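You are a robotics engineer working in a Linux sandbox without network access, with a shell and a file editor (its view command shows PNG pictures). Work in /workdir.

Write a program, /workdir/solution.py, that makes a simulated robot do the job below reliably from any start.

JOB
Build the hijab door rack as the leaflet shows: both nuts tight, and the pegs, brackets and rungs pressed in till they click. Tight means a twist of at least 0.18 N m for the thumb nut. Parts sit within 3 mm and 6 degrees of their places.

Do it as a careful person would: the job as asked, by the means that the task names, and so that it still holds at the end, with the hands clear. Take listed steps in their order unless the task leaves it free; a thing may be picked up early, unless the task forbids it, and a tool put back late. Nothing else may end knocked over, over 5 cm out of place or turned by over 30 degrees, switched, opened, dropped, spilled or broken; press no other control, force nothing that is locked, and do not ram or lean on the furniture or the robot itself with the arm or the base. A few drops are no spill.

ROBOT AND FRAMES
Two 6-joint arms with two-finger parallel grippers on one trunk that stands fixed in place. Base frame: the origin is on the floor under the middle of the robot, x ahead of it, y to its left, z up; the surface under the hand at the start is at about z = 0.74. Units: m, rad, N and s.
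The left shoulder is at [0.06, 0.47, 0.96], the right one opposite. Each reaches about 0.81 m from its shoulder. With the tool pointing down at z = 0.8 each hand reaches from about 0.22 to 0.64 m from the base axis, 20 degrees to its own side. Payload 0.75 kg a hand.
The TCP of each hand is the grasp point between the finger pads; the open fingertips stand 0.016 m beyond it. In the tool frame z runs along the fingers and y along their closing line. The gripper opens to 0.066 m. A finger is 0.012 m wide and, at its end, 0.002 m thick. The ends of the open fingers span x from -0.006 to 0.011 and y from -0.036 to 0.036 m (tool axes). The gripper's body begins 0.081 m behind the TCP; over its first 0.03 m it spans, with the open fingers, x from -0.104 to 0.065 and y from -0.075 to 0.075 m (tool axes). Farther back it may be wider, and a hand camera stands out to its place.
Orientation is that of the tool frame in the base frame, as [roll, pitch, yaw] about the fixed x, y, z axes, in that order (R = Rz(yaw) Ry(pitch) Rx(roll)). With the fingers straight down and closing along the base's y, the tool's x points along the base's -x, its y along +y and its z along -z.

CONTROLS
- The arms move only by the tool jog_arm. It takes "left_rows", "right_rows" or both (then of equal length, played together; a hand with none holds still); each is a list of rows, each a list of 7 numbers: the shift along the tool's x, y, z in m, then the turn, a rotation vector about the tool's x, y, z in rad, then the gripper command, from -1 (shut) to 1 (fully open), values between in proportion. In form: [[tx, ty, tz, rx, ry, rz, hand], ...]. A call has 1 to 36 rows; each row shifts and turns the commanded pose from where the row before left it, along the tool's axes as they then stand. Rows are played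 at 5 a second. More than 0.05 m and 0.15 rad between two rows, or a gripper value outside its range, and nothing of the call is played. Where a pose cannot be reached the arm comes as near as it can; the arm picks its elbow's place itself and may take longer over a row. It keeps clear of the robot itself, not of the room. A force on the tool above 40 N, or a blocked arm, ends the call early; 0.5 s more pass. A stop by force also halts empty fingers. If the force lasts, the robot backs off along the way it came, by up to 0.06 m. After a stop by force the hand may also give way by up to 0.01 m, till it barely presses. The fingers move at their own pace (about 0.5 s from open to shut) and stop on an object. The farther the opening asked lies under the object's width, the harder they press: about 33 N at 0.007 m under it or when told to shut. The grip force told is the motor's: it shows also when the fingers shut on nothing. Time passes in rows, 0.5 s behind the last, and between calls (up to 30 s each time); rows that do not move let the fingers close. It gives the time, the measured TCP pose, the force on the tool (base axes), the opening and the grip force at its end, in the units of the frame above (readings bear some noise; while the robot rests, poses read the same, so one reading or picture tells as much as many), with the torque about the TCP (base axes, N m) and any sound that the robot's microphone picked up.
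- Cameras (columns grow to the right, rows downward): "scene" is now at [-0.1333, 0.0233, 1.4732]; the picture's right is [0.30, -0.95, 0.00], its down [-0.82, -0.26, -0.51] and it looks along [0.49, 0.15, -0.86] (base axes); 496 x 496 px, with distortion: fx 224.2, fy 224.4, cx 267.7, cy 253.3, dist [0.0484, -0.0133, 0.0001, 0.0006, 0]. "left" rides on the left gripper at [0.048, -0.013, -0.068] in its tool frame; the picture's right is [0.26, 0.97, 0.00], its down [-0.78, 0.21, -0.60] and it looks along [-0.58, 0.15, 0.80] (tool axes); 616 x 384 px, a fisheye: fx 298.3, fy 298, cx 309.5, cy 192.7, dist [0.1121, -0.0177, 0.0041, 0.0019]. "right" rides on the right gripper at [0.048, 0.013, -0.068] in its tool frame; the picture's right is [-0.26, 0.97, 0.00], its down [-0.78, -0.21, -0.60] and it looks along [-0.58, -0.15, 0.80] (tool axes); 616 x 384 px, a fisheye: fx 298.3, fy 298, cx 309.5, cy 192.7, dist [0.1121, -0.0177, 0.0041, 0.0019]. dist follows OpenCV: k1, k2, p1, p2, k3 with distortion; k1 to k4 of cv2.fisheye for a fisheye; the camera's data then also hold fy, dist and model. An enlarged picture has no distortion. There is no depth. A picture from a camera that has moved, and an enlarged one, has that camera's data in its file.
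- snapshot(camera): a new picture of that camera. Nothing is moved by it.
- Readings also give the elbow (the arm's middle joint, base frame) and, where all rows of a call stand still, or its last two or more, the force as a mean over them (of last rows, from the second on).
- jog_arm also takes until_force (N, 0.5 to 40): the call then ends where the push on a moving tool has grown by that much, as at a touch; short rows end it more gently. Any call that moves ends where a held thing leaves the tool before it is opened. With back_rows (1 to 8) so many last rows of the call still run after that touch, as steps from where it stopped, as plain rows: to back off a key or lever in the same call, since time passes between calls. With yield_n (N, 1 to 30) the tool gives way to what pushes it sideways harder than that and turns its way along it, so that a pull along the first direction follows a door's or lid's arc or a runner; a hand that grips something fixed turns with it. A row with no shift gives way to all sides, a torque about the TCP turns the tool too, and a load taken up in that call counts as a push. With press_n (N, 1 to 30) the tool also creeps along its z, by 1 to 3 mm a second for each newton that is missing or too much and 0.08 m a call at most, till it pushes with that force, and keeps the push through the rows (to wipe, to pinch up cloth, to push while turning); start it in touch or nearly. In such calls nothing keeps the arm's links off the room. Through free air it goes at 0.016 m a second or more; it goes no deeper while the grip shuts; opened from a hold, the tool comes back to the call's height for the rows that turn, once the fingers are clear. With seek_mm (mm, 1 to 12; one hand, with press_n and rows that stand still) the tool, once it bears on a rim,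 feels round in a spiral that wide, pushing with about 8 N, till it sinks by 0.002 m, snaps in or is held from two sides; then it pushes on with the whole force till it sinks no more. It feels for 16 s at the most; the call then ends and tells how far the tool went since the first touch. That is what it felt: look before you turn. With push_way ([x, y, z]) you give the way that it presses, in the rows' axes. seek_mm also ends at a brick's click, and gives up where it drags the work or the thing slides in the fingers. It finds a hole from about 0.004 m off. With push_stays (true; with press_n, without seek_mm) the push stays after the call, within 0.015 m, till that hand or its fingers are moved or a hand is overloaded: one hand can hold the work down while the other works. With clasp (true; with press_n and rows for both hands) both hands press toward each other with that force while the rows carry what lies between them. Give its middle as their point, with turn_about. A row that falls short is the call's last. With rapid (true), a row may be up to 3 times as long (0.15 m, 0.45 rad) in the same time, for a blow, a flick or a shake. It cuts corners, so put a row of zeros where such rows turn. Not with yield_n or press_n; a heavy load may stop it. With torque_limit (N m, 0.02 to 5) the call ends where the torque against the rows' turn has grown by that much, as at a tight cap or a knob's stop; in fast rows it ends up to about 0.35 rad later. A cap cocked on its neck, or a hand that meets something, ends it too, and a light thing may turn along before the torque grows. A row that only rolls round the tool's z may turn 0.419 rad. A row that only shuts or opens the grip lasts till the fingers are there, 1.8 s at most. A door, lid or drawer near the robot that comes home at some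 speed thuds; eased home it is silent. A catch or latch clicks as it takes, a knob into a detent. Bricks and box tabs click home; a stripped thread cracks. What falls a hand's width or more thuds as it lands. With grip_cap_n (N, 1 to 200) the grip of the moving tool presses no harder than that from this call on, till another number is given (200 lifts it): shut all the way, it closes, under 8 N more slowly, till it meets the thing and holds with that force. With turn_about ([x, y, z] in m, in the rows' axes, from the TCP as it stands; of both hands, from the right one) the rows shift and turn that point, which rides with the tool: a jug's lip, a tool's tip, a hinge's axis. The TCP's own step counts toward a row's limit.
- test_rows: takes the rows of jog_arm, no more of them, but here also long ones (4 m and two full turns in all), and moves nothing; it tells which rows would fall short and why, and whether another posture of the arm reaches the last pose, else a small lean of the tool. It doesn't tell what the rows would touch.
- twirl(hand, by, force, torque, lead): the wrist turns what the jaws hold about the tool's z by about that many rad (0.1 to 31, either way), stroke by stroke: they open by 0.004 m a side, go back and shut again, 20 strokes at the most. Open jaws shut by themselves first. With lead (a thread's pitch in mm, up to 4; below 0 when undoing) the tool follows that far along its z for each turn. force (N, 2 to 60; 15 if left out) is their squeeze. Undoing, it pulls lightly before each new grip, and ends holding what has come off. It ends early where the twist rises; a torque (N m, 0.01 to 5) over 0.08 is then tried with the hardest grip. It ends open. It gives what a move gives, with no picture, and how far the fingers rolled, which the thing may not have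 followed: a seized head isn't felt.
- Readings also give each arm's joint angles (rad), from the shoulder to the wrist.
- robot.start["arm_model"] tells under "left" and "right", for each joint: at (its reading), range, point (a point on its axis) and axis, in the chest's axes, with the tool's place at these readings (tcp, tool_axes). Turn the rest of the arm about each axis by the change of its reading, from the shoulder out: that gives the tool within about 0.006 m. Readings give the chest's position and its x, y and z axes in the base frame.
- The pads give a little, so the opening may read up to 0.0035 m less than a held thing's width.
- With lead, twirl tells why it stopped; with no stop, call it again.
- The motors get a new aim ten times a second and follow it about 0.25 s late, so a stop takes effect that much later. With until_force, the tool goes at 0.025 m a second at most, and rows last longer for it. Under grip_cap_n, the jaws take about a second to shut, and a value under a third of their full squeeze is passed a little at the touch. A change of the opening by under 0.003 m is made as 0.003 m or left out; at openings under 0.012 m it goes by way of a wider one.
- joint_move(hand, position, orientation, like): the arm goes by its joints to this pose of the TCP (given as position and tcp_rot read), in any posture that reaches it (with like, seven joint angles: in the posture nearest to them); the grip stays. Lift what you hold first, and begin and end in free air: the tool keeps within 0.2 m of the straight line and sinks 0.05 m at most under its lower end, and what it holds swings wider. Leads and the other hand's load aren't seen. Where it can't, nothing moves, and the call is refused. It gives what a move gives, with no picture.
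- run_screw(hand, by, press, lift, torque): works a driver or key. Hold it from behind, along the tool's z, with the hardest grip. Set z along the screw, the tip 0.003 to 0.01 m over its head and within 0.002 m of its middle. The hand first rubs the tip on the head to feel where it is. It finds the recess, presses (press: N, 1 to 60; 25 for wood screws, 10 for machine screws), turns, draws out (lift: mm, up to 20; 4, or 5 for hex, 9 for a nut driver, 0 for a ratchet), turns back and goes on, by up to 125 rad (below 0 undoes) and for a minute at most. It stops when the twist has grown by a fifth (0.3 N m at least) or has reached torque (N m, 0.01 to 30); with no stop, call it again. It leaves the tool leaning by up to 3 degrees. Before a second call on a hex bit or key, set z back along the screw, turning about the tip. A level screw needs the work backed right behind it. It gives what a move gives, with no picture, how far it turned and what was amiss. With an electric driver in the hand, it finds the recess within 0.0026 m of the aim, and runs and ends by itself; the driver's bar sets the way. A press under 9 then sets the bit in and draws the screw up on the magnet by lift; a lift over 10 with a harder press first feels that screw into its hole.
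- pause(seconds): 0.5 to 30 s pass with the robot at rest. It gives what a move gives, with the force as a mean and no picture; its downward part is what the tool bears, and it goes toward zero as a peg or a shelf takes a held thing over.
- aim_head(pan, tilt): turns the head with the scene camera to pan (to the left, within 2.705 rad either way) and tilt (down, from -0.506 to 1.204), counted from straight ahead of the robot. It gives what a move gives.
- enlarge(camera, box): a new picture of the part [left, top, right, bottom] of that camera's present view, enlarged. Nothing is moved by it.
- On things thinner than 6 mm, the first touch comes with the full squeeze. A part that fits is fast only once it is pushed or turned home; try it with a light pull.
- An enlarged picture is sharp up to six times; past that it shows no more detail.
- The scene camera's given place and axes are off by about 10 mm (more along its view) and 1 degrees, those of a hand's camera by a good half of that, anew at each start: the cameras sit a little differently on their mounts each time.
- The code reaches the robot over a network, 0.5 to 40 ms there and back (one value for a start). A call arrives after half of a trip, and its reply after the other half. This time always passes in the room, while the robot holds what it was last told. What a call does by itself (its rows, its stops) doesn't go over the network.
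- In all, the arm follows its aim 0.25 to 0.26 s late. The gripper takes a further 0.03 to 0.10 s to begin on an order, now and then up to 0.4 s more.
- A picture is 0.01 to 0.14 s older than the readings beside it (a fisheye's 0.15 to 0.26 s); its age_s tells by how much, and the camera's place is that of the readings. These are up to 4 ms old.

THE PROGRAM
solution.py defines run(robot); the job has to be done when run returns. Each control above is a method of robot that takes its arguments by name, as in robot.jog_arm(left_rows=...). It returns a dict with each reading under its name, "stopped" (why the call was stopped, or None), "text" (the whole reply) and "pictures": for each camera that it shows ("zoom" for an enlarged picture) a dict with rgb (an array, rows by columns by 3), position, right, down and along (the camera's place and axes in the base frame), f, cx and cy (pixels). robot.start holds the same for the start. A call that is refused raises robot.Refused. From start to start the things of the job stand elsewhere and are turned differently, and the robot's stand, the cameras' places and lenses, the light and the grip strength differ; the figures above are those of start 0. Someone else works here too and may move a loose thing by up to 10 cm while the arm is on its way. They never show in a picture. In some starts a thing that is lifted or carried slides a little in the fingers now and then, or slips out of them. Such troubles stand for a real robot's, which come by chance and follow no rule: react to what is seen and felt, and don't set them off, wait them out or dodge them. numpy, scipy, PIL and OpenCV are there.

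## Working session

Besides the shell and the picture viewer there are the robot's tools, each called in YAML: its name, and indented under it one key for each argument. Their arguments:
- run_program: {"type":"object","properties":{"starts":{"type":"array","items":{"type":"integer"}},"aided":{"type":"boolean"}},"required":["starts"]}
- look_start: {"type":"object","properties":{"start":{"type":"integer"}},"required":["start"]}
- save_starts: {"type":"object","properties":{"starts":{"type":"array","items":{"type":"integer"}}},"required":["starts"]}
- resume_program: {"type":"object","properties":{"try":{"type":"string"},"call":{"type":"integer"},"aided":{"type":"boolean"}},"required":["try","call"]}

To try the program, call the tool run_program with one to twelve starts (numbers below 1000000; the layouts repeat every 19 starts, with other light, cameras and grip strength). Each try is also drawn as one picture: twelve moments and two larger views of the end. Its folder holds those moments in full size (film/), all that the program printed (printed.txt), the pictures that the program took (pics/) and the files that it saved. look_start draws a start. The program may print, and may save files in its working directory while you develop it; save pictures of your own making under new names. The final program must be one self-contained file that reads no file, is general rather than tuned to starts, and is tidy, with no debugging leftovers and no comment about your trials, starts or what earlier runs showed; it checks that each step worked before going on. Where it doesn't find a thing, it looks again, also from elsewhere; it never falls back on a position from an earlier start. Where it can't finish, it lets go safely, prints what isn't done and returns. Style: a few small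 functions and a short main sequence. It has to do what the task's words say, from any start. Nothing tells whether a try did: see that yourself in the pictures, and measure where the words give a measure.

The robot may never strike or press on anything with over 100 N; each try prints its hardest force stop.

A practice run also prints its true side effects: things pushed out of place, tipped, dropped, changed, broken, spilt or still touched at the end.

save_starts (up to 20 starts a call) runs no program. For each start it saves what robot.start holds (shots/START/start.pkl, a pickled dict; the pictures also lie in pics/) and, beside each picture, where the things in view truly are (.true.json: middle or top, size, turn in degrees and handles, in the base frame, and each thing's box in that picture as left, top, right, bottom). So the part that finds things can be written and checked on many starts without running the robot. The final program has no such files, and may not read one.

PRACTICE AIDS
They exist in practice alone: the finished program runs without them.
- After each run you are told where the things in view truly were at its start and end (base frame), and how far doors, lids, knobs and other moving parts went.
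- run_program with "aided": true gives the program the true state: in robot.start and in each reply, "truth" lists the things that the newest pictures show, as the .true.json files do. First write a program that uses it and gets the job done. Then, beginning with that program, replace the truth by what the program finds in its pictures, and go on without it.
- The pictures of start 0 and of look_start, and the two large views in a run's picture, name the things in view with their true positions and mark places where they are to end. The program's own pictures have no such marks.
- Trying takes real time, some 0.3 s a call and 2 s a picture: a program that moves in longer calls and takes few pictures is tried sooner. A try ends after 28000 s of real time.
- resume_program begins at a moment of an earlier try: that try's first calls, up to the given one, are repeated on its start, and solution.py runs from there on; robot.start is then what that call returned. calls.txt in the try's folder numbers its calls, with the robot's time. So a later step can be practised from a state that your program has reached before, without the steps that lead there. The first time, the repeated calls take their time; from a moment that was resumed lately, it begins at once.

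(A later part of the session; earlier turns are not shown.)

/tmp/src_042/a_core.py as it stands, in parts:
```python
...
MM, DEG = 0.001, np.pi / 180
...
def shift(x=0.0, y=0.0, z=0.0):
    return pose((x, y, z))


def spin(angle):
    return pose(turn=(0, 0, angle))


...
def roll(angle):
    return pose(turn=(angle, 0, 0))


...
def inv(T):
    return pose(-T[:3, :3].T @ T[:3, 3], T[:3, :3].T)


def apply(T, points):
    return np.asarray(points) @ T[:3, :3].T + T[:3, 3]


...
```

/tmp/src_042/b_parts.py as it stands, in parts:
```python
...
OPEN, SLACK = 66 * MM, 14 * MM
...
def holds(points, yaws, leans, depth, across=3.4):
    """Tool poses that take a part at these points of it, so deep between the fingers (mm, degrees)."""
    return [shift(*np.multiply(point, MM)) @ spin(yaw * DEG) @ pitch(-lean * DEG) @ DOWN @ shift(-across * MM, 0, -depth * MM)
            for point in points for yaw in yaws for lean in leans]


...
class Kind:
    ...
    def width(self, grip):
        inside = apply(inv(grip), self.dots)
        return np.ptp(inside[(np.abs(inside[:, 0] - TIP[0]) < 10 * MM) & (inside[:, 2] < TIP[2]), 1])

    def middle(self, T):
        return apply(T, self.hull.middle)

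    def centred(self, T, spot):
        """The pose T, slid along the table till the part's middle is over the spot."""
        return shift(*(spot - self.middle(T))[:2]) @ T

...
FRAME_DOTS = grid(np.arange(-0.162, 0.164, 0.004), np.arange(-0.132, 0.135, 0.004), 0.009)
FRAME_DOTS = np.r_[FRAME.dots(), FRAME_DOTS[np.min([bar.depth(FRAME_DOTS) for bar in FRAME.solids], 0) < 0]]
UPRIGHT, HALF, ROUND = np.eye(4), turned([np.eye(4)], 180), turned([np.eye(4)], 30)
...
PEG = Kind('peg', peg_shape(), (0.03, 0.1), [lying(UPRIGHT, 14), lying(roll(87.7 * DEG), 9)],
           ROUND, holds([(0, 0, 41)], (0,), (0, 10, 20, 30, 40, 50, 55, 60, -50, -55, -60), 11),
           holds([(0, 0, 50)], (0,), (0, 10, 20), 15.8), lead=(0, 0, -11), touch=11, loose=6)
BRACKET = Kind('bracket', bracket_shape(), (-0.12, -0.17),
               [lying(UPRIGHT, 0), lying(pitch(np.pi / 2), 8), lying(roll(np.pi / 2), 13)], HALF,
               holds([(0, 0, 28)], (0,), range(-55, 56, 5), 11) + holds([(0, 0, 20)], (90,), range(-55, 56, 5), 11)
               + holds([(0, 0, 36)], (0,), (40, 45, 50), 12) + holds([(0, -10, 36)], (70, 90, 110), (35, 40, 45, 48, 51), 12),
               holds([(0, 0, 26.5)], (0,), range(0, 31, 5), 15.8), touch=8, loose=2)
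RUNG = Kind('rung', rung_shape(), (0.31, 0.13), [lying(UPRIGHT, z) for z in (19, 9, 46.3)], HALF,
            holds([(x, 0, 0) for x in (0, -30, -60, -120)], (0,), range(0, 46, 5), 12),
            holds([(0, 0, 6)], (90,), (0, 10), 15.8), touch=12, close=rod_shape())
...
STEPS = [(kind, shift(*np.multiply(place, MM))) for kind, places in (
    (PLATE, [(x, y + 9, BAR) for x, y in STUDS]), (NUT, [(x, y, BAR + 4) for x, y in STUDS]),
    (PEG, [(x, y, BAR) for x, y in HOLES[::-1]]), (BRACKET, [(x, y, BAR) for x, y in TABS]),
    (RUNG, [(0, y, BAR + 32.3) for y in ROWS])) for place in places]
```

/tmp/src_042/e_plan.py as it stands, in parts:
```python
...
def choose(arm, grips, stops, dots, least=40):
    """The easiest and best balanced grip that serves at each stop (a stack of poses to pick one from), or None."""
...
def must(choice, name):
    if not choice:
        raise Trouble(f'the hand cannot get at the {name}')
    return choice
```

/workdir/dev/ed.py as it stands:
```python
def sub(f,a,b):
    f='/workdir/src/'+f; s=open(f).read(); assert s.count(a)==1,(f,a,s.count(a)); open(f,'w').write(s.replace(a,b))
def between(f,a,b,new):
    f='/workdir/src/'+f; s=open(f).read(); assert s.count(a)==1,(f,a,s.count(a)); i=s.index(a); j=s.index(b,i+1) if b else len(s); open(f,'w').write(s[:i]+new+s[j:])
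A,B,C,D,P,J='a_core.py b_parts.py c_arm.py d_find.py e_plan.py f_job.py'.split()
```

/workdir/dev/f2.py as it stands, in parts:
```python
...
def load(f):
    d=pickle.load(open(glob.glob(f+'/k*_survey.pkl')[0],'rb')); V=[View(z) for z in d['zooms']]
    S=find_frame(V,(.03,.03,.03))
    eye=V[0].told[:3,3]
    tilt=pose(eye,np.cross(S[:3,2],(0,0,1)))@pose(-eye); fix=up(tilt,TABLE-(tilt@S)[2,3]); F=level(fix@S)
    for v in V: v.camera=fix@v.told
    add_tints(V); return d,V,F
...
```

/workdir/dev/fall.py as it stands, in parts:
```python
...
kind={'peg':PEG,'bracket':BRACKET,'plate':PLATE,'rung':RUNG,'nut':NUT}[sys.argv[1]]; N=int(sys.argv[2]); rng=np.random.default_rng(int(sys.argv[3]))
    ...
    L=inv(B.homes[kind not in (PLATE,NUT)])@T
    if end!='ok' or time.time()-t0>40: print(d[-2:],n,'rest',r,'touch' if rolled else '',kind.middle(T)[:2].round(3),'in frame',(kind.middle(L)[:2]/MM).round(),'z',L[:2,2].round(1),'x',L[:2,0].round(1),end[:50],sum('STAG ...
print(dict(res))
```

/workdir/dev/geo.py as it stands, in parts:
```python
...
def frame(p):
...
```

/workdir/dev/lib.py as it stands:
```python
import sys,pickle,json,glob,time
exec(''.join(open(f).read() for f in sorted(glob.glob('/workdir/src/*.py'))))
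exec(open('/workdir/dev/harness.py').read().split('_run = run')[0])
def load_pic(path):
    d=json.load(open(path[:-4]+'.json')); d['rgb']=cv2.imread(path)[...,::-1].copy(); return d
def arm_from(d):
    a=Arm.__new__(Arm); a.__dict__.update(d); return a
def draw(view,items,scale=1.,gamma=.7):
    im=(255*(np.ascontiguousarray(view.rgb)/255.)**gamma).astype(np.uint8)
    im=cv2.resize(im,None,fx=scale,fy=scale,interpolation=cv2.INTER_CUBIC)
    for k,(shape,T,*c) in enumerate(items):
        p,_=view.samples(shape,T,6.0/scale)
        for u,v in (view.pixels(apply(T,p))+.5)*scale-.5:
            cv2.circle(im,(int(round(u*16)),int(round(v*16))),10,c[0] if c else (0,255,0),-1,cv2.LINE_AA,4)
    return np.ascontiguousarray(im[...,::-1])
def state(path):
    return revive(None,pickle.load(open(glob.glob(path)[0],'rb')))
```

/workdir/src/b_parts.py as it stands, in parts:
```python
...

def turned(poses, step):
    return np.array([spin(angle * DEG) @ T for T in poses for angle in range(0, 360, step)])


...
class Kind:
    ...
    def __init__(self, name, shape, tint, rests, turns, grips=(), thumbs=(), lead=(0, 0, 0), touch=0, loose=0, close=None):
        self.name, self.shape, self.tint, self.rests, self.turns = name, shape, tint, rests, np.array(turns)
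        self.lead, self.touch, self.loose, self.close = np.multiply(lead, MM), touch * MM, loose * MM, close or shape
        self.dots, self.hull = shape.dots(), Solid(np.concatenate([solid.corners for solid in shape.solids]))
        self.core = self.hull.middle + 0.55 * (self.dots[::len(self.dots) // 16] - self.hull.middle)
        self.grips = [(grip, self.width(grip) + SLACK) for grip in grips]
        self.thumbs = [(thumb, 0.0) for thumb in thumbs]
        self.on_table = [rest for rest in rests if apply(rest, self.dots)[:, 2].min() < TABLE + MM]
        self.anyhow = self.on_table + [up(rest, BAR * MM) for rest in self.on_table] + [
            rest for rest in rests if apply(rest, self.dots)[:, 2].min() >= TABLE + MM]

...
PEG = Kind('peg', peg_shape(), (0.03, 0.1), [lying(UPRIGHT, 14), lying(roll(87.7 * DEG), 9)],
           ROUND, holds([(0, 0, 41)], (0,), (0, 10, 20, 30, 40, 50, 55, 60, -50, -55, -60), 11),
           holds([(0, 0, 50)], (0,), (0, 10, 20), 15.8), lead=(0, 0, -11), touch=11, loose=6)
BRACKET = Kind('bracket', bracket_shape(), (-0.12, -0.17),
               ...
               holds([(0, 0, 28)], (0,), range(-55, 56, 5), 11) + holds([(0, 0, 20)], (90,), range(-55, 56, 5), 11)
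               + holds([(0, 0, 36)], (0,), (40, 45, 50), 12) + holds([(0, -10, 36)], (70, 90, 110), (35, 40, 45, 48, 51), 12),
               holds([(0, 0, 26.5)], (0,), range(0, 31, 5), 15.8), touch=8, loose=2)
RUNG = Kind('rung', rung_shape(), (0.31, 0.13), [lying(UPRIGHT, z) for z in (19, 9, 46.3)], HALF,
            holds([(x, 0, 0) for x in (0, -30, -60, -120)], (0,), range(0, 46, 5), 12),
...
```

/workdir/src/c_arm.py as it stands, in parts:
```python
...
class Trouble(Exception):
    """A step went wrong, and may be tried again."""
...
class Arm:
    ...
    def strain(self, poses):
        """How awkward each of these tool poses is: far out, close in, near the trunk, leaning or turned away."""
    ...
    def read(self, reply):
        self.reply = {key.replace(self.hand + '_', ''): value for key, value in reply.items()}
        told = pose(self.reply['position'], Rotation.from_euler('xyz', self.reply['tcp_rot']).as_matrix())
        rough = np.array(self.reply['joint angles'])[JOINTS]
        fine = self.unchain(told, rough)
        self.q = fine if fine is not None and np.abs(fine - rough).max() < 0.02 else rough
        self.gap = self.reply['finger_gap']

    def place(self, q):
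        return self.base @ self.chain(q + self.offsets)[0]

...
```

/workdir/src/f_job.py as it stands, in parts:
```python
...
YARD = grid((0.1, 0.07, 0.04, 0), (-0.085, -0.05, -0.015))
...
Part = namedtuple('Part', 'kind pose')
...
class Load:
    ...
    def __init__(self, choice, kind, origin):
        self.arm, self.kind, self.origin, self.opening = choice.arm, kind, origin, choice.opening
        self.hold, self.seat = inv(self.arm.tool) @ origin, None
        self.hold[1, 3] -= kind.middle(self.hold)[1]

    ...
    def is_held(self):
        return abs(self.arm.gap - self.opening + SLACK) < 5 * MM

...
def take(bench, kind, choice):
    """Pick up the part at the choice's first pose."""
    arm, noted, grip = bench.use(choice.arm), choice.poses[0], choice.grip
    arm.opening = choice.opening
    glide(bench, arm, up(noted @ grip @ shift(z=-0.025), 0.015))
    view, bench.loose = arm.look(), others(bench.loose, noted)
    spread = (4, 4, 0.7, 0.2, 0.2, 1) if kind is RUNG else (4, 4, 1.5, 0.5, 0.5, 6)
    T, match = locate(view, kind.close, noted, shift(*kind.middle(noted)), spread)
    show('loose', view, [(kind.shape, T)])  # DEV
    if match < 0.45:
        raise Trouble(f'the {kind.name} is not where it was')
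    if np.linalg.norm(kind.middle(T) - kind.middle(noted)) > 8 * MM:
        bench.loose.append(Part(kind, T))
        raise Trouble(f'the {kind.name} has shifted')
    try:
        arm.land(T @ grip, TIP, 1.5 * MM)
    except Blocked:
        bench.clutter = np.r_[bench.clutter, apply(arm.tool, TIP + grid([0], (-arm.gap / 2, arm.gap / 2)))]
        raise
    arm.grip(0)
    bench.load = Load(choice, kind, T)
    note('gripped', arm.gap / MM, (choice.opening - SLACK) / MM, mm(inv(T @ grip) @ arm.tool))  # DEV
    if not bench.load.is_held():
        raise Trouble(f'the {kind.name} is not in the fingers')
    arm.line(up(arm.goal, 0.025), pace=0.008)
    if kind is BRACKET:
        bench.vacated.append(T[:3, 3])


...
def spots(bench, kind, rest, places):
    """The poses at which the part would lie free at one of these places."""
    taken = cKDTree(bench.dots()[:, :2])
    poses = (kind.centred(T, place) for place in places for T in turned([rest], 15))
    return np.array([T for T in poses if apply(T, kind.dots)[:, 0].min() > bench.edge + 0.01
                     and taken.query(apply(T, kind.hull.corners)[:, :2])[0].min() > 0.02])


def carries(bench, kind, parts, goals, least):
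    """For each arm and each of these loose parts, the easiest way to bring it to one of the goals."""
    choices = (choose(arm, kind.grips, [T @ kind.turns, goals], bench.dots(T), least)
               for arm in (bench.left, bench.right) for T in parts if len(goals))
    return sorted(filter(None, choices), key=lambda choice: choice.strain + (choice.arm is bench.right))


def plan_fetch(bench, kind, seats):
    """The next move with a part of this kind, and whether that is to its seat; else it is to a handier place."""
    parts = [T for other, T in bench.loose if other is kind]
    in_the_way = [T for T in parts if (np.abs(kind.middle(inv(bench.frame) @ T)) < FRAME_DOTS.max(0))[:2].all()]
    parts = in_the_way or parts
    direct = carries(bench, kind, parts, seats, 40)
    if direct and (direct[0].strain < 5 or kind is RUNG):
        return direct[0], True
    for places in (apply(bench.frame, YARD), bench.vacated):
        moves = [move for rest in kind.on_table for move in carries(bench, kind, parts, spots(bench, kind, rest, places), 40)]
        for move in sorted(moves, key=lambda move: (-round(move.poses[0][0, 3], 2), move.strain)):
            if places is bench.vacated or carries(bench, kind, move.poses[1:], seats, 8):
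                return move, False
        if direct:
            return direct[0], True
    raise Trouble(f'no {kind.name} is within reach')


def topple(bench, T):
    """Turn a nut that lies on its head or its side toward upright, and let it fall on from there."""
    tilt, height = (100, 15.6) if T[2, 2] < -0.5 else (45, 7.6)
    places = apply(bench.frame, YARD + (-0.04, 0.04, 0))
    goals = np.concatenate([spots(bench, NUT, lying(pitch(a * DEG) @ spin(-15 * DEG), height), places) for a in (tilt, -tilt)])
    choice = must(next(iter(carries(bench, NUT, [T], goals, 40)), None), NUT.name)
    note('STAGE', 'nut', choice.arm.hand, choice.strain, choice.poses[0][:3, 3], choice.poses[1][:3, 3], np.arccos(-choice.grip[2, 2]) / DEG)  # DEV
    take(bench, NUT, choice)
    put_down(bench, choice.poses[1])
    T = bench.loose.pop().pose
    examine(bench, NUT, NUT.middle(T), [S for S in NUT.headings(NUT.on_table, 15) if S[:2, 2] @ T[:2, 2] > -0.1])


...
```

```bash
cd /workdir && python3 - <<'E'
exec(open('/workdir/dev/ed.py').read())
sub(B,'''def turned(poses, step):''','''def end_holds(height, leans):
    """Tool poses that take a fallen part by its foot and its top, whose middle is at this height (mm, degrees)."""
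    return [shift(z=height * MM) @ roll(np.pi / 2) @ grip for grip in holds([(0, 0, 0)], (0, 180), leans, 11)]


def turned(poses, step):''')
sub(B,"self.grips = [(grip, self.width(grip) + SLACK) for grip in grips]","self.grips = [(grip, min(self.width(grip) + SLACK, OPEN)) for grip in grips]")
sub(B,'''           ROUND, holds([(0, 0, 41)], (0,), (0, 10, 20, 30, 40, 50, 55, 60, -50, -55, -60), 11),
''','''           ROUND, holds([(0, 0, 41)], (0,), (0, 10, 20, 30, 40, 50, 55, 60, -50, -55, -60, 75, 105, 125), 11)
           + holds([(0, 0, 20)], (0,), (90, -90), 11) + end_holds(19.5, (0, 15)),
''')
sub(B,'''(35, 40, 45, 48, 51), 12),
''','''(35, 40, 45, 48, 51), 12)
               + holds([(0, 0, 16)], (0, 90), (70, 90, 110, 130, -70, -90, -110), 11) + end_holds(21, range(0, 180, 18)),
''')
sub(J,'''        self.hold, self.seat = inv(self.arm.tool) @ origin, None
''','''        self.hold, self.width, self.seat = inv(self.arm.tool) @ origin, kind.width(choice.grip), None
''')
sub(J,"abs(self.arm.gap - self.opening + SLACK) < 5 * MM","abs(self.arm.gap - self.width) < 5 * MM")
sub(J,"(choice.opening - SLACK) / MM","bench.load.width / MM")
between(J,"def plan_fetch(bench, kind, seats):","def topple(bench, T):",'''def handiest(bench, kind, poses, goals):
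    """Those of these poses of a part from which the left hand carries it on most easily to one of the goals."""
    dots = bench.dots()
    choices = [choose(bench.left, kind.grips, [T @ kind.turns, goals], dots) for T in poses]
    strains = np.array([choice.strain if choice else np.inf for choice in choices])
    return poses[strains < strains.min(initial=40) + 4]


def plan_raising(bench, kind, T, goals):
    """The next move with a fallen part, and whether that is to one of the upright goals; else it lays it ready for that."""
    raising = carries(bench, kind, [T], goals, 40)
    if not raising or raising[0].strain > 22:
        rest = max(kind.on_table, key=lambda rest: ((T @ kind.turns)[:, 2, :3] @ rest[2, :3]).max())
        ready = handiest(bench, kind, spots(bench, kind, rest, apply(bench.frame, YARD[4::3])), goals)
        moves = carries(bench, kind, [T], ready, 40)
        if moves:
            return moves[0], False
    return must(next(iter(raising), None), kind.name), True


def plan_fetch(bench, kind, seats):
    """The next move with a part of this kind, and whether that is to its seat; else it is to a handier place."""
    parts, yard = [T for other, T in bench.loose if other is kind], apply(bench.frame, YARD)
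    fallen = [T for T in parts if abs(T[2, 2]) < 0.7]
    if fallen and kind is PEG:
        return plan_raising(bench, kind, fallen[0], seats)
    if fallen and kind is BRACKET:
        return plan_raising(bench, kind, fallen[0], spots(bench, kind, kind.on_table[0], yard))[0], False
    parts = [T for T in parts if (np.abs(kind.middle(inv(bench.frame) @ T)) < FRAME_DOTS.max(0))[:2].all()] or parts
    direct = carries(bench, kind, parts, seats, 40)
    if direct and (direct[0].strain < 5 or kind in (PEG, RUNG)):
        return direct[0], True
    for places in (yard, bench.vacated):
        moves = carries(bench, kind, parts, spots(bench, kind, kind.on_table[0], places), 40)
        for move in sorted(moves, key=lambda move: (-round(move.poses[0][0, 3], 2), move.strain)):
            if places is bench.vacated or carries(bench, kind, move.poses[1:], seats, 8):
                return move, False
        if direct:
            return direct[0], True
    raise Trouble(f'no {kind.name} is within reach')


''')
E
sed -i 's/or time.time()-t0>40/or time.time()-t0>25/' dev/fall.py
(timeout 570 python3 dev/fall.py peg 40 0 only > /tmp/f1.txt 2>&1 & timeout 570 python3 dev/fall.py bracket 40 0 only > /tmp/f2.txt 2>&1; wait); cat /tmp/f1.txt /tmp/f2.txt | cut -c1-170
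```

```text
83 7 rest 0 touch [0.4  0.39] in frame [-183.   24.] z [-0.6  0.8] x [-0.8 -0.6] the hand cannot get at the peg fetch/plan_fetch/pl 0 14s
70 5 rest 0 touch [0.42 0.1 ] in frame [121.  39.] z [0.2 1. ] x [-1.   0.2] the hand cannot get at the peg fetch/plan_fetch/pl 0 9s
74 8 rest 0  [0.54 0.32] in frame [-119.  151.] z [1.  0.2] x [-0.2  1. ] the hand cannot get at the peg fetch/plan_fetch/pl 0 14s
77 8 rest 0 touch [0.64 0.47] in frame [-250.  247.] z [-0.6  0.8] x [-0.8 -0.6] the hand cannot get at the peg fetch/plan_fetch/pl 0 15s
72 7 rest 0  [0.59 0.27] in frame [-92. 215.] z [0.9 0.4] x [-0.4  0.9] the hand cannot get at the peg fetch/plan_fetch/pl 0 14s
59 6 rest 0  [0.59 0.18] in frame [ 63. 185.] z [0.9 0.4] x [-0.4  0.9] the hand cannot get at the peg fetch/plan_fetch/pl 0 12s
77 6 rest 0  [0.56 0.2 ] in frame [ 17. 170.] z [0.9 0.4] x [-0.4  0.9] the hand cannot get at the peg fetch/plan_fetch/pl 0 13s
91 4 rest 0  [0.44 0.23] in frame [-61.  70.] z [-1.   0.2] x [-0.2 -1. ] the hand cannot get at the peg fetch/plan_fetch/pl 0 11s
79 8 rest 0  [0.59 0.36] in frame [-147.  205.] z [-0.1  1. ] x [-1.  -0.1] the hand cannot get at the peg fetch/plan_fetch/pl 0 15s
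73 7 rest 0 touch [0.47 0.3 ] in frame [-97.  71.] z [-1.   0.2] x [-0.2 -1. ] the hand cannot get at the peg fetch/plan_fetch/pl 0 12s
70 4 rest 0 touch [0.61 0.42] in frame [-205.  226.] z [1.  0.3] x [-0.3  1. ] the hand cannot get at the peg fetch/plan_fetch/pl 0 8s
74 8 rest 0  [0.61 0.21] in frame [ -7. 228.] z [-0.4  0.9] x [-0.9 -0.4] the hand cannot get at the peg fetch/plan_fetch/pl 0 12s
81 8 rest 0 touch [0.56 0.39] in frame [-164.  163.] z [1.  0.3] x [-0.3  1. ] the hand cannot get at the peg fetch/plan_fetch/pl 0 11s
76 4 rest 0  [0.64 0.3 ] in frame [-78. 268.] z [-0.5  0.9] x [-0.9 -0.5] the hand cannot get at the peg fetch/plan_fetch/pl 0 8s
85 7 rest 0  [0.54 0.3 ] in frame [-95. 150.] z [-1. -0.] x [ 0. -1.] the hand cannot get at the peg fetch/plan_fetch/pl 0 12s
72 6 rest 0 touch [0.41 0.3 ] in frame [-123.   36.] z [ 0.3 -0.9] x [1.  0.3] the hand cannot get at the peg fetch/plan_fetch/pl 0 16s
63 6 rest 0  [0.59 0.28] in frame [-65. 187.] z [0.9 0.4] x [-0.4  0.9] the hand cannot get at the peg fetch/plan_fetch/pl 0 11s
73 8 rest 0  [0.6  0.22] in frame [-10. 207.] z [-0.3  0.9] x [-0.9 -0.3] the hand cannot get at the peg fetch/plan_fetch/pl 0 12s
80 4 rest 0 touch [0.56 0.1 ] in frame [147. 168.] z [0.8 0.5] x [-0.5  0.8] the hand cannot get at the peg fetch/plan_fetch/pl 0 7s
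91 8 rest 0  [0.28 0.35] in frame [-184.  -95.] z [ 0.4 -0.9] x [0.9 0.4] the hand cannot get at the peg fetch/plan_fetch/pl 0 19s
75 5 rest 0 touch [0.47 0.17] in frame [50. 70.] z [-1.   0.2] x [-0.2 -1. ] the hand cannot get at the peg fetch/plan_fetch/pl 0 11s
61 8 rest 0  [0.68 0.26] in frame [-43. 283.] z [-1.  -0.1] x [ 0.1 -1. ] the hand cannot get at the peg fetch/plan_fetch/pl 0 13s
77 8 rest 0 touch [0.6  0.46] in frame [-243.  209.] z [-0.1  1. ] x [-1.  -0.1] the hand cannot get at the peg fetch/plan_fetch/pl 0 16s
81 7 rest 0  [0.46 0.41] in frame [-190.   66.] z [-0.9  0.5] x [-0.5 -0.9] the hand cannot get at the peg fetch/plan_fetch/pl 0 11s
{'the hand cannot get at the peg fetch/plan_fetch/plan_raising/must': 24, 'ok': 16}
83 9 rest 1  [0.55 0.11] in frame [ 98. 168.] z [-0.6  0.8] x [-0.  0.] the hand cannot get at the bracket fetch/plan_fetc 0 106s
73 13 rest 1  [ 0.34 -0.13] in frame [341. -55.] z [ 0. -1.] x [ 0. -0.] ok 2 103s
81 14 rest 1  [0.34 0.04] in frame [185. -49.] z [-0.4  0.9] x [-0.  0.] the hand cannot get at the bracket fetch/plan_fetc 0 93s
80 9 rest 2  [0.39 0.19] in frame [53.  1.] z [0.9 0.5] x [-0.5  0.9] ok 2 71s
63 11 rest 2  [ 0.52 -0.14] in frame [355. 116.] z [ 0.8 -0.6] x [0.6 0.8] the hand cannot get at the bracket fetch/plan_fetc 0 74s
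74 10 rest 1  [0.44 0.2 ] in frame [-1. 56.] z [-0.1  1. ] x [-0.  0.] ok 2 53s
```

```bash
cd /workdir && cat > dev/dbgf.py <<'E'
exec(open('/workdir/dev/lib.py').read())
def case(s,n,xy,z,kind=PEG,r=0):
    B=state(glob.glob(f'/workdir/runs/04[26]_start{s}')[0]+f'/k*_state{n}.pkl'); B.frame=B.homes[1]
    rest=kind.on_table[r]; zw=B.frame[:2,:2]@z
    T=kind.centred(spin(np.arctan2(zw[1],zw[0])-np.arctan2(rest[1,2],rest[0,2]))@rest,B.frame[:3,3]+B.frame[:3,:2]@xy*MM)
    B.loose=[p for p in B.loose if p.kind is not kind]+[Part(kind,T)]
    seats=B.frame@STEPS[n][1]@kind.turns; yard=apply(B.frame,YARD)
    goals=seats if kind is PEG else spots(B,kind,kind.on_table[0],yard)
    pick=[(k,round(c.strain,1)) for k,g in enumerate(kind.grips) for c in [choose(B.left,[g],[T@kind.turns],B.dots(T),200)] if c]
    bound=min(B.left.strain(T@kind.turns@g).min() for g,_ in kind.grips)
    t0=time.time(); sp=spots(B,kind,rest,apply(B.frame,YARD[4::3])); 
    st=[c and round(c.strain) for c in [choose(B.left,kind.grips,[S@kind.turns,goals],B.dots()) for S in sp]] if kind is PEG else None
    print(s,n,xy,'bound',round(bound,1),'pick',pick,'\n    ready',len(sp),st and st[:24],round(time.time()-t0))
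case(79,8,[-147,205],[-.1,1]); case(83,7,[-183,24],[-.6,.8]); case(70,5,[121,39],[.2,1]); case(77,6,[17,170],[.9,.4]); case(72,6,[-123,36],[.3,-.9]); case(91,4,[-61,70],[-1,.2]);case(63,6,[-65,187],[.9,.4])
E
python3 dev/dbgf.py
```

```text
79 8 [-147, 205] bound 0.0 pick [(12, np.float64(0.6)), (14, np.float64(0.1)), (15, np.float64(3.6)), (16, np.float64(0.8)), (17, np.float64(1.1)), (18, np.float64(1.6)), (19, np.float64(1.8))] 
    ready 72 [8, 8, 8, 8, 8, 12, 12, 11, 10, 9, 9, 9, 8, 8, None, None, None, 9, 9, 10, 10, 9, 8, 8] 6
83 7 [-183, 24] bound 0.2 pick [(13, np.float64(3.2)), (14, np.float64(0.4)), (15, np.float64(2.3))] 
    ready 72 [8, 8, 9, 9, 9, 11, 11, 11, 10, 9, 9, 9, 9, 8, 15, None, 11, 9, 9, 10, 10, 9, 9, 8] 5
70 5 [121, 39] bound 0.2 pick [(14, np.float64(5.8)), (16, np.float64(0.5))] 
    ready 72 [8, 8, 9, 9, 8, 12, 11, 8, 9, 9, 9, 9, 9, 9, 15, None, 15, 9, 9, 10, 10, 9, 8, 8] 4
77 6 [17, 170] bound 0.5 pick [(12, np.float64(0.8)), (13, np.float64(2.9)), (14, np.float64(0.5)), (15, np.float64(2.8)), (16, np.float64(2.3)), (17, np.float64(2.5)), (18, np.float64(0.7))] 
    ready 72 [8, 8, 9, 9, 8, 11, 12, 12, 9, 9, 9, 9, 9, 8, 15, None, 9, 11, 11, 11, 10, 9, 8, 8] 5
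72 6 [-123, 36] bound 0.3 pick [] 
    ready 72 [8, 9, 9, 9, 9, 12, 12, 12, 9, 9, 9, 9, 9, 15, None, 15, 13, 12, 12, 12, 11, 9, 8, 8] 7
91 4 [-61, 70] bound 0.1 pick [(17, np.float64(4.0)), (19, np.float64(3.7))] 
    ready 72 [8, 9, 9, 9, 9, 9, 8, 8, 9, 9, 9, 9, 9, 15, None, 15, 9, 10, 11, 11, 10, 9, 8, 8] 5
63 6 [-65, 187] bound 0.3 pick [(12, np.float64(0.9)), (13, np.float64(3.1)), (14, np.float64(0.3)), (15, np.float64(2.4)), (16, np.float64(2.6)), (17, np.float64(2.8)), (18, np.float64(0.3)), (19, np.float64(0.8))] 
    ready 72 [8, 9, 9, 8, 8, 11, 12, 12, 9, 9, 9, 9, 9, 8, 15, None, 15, 9, 9, 9, 10, 9, 9, 9] 5
```

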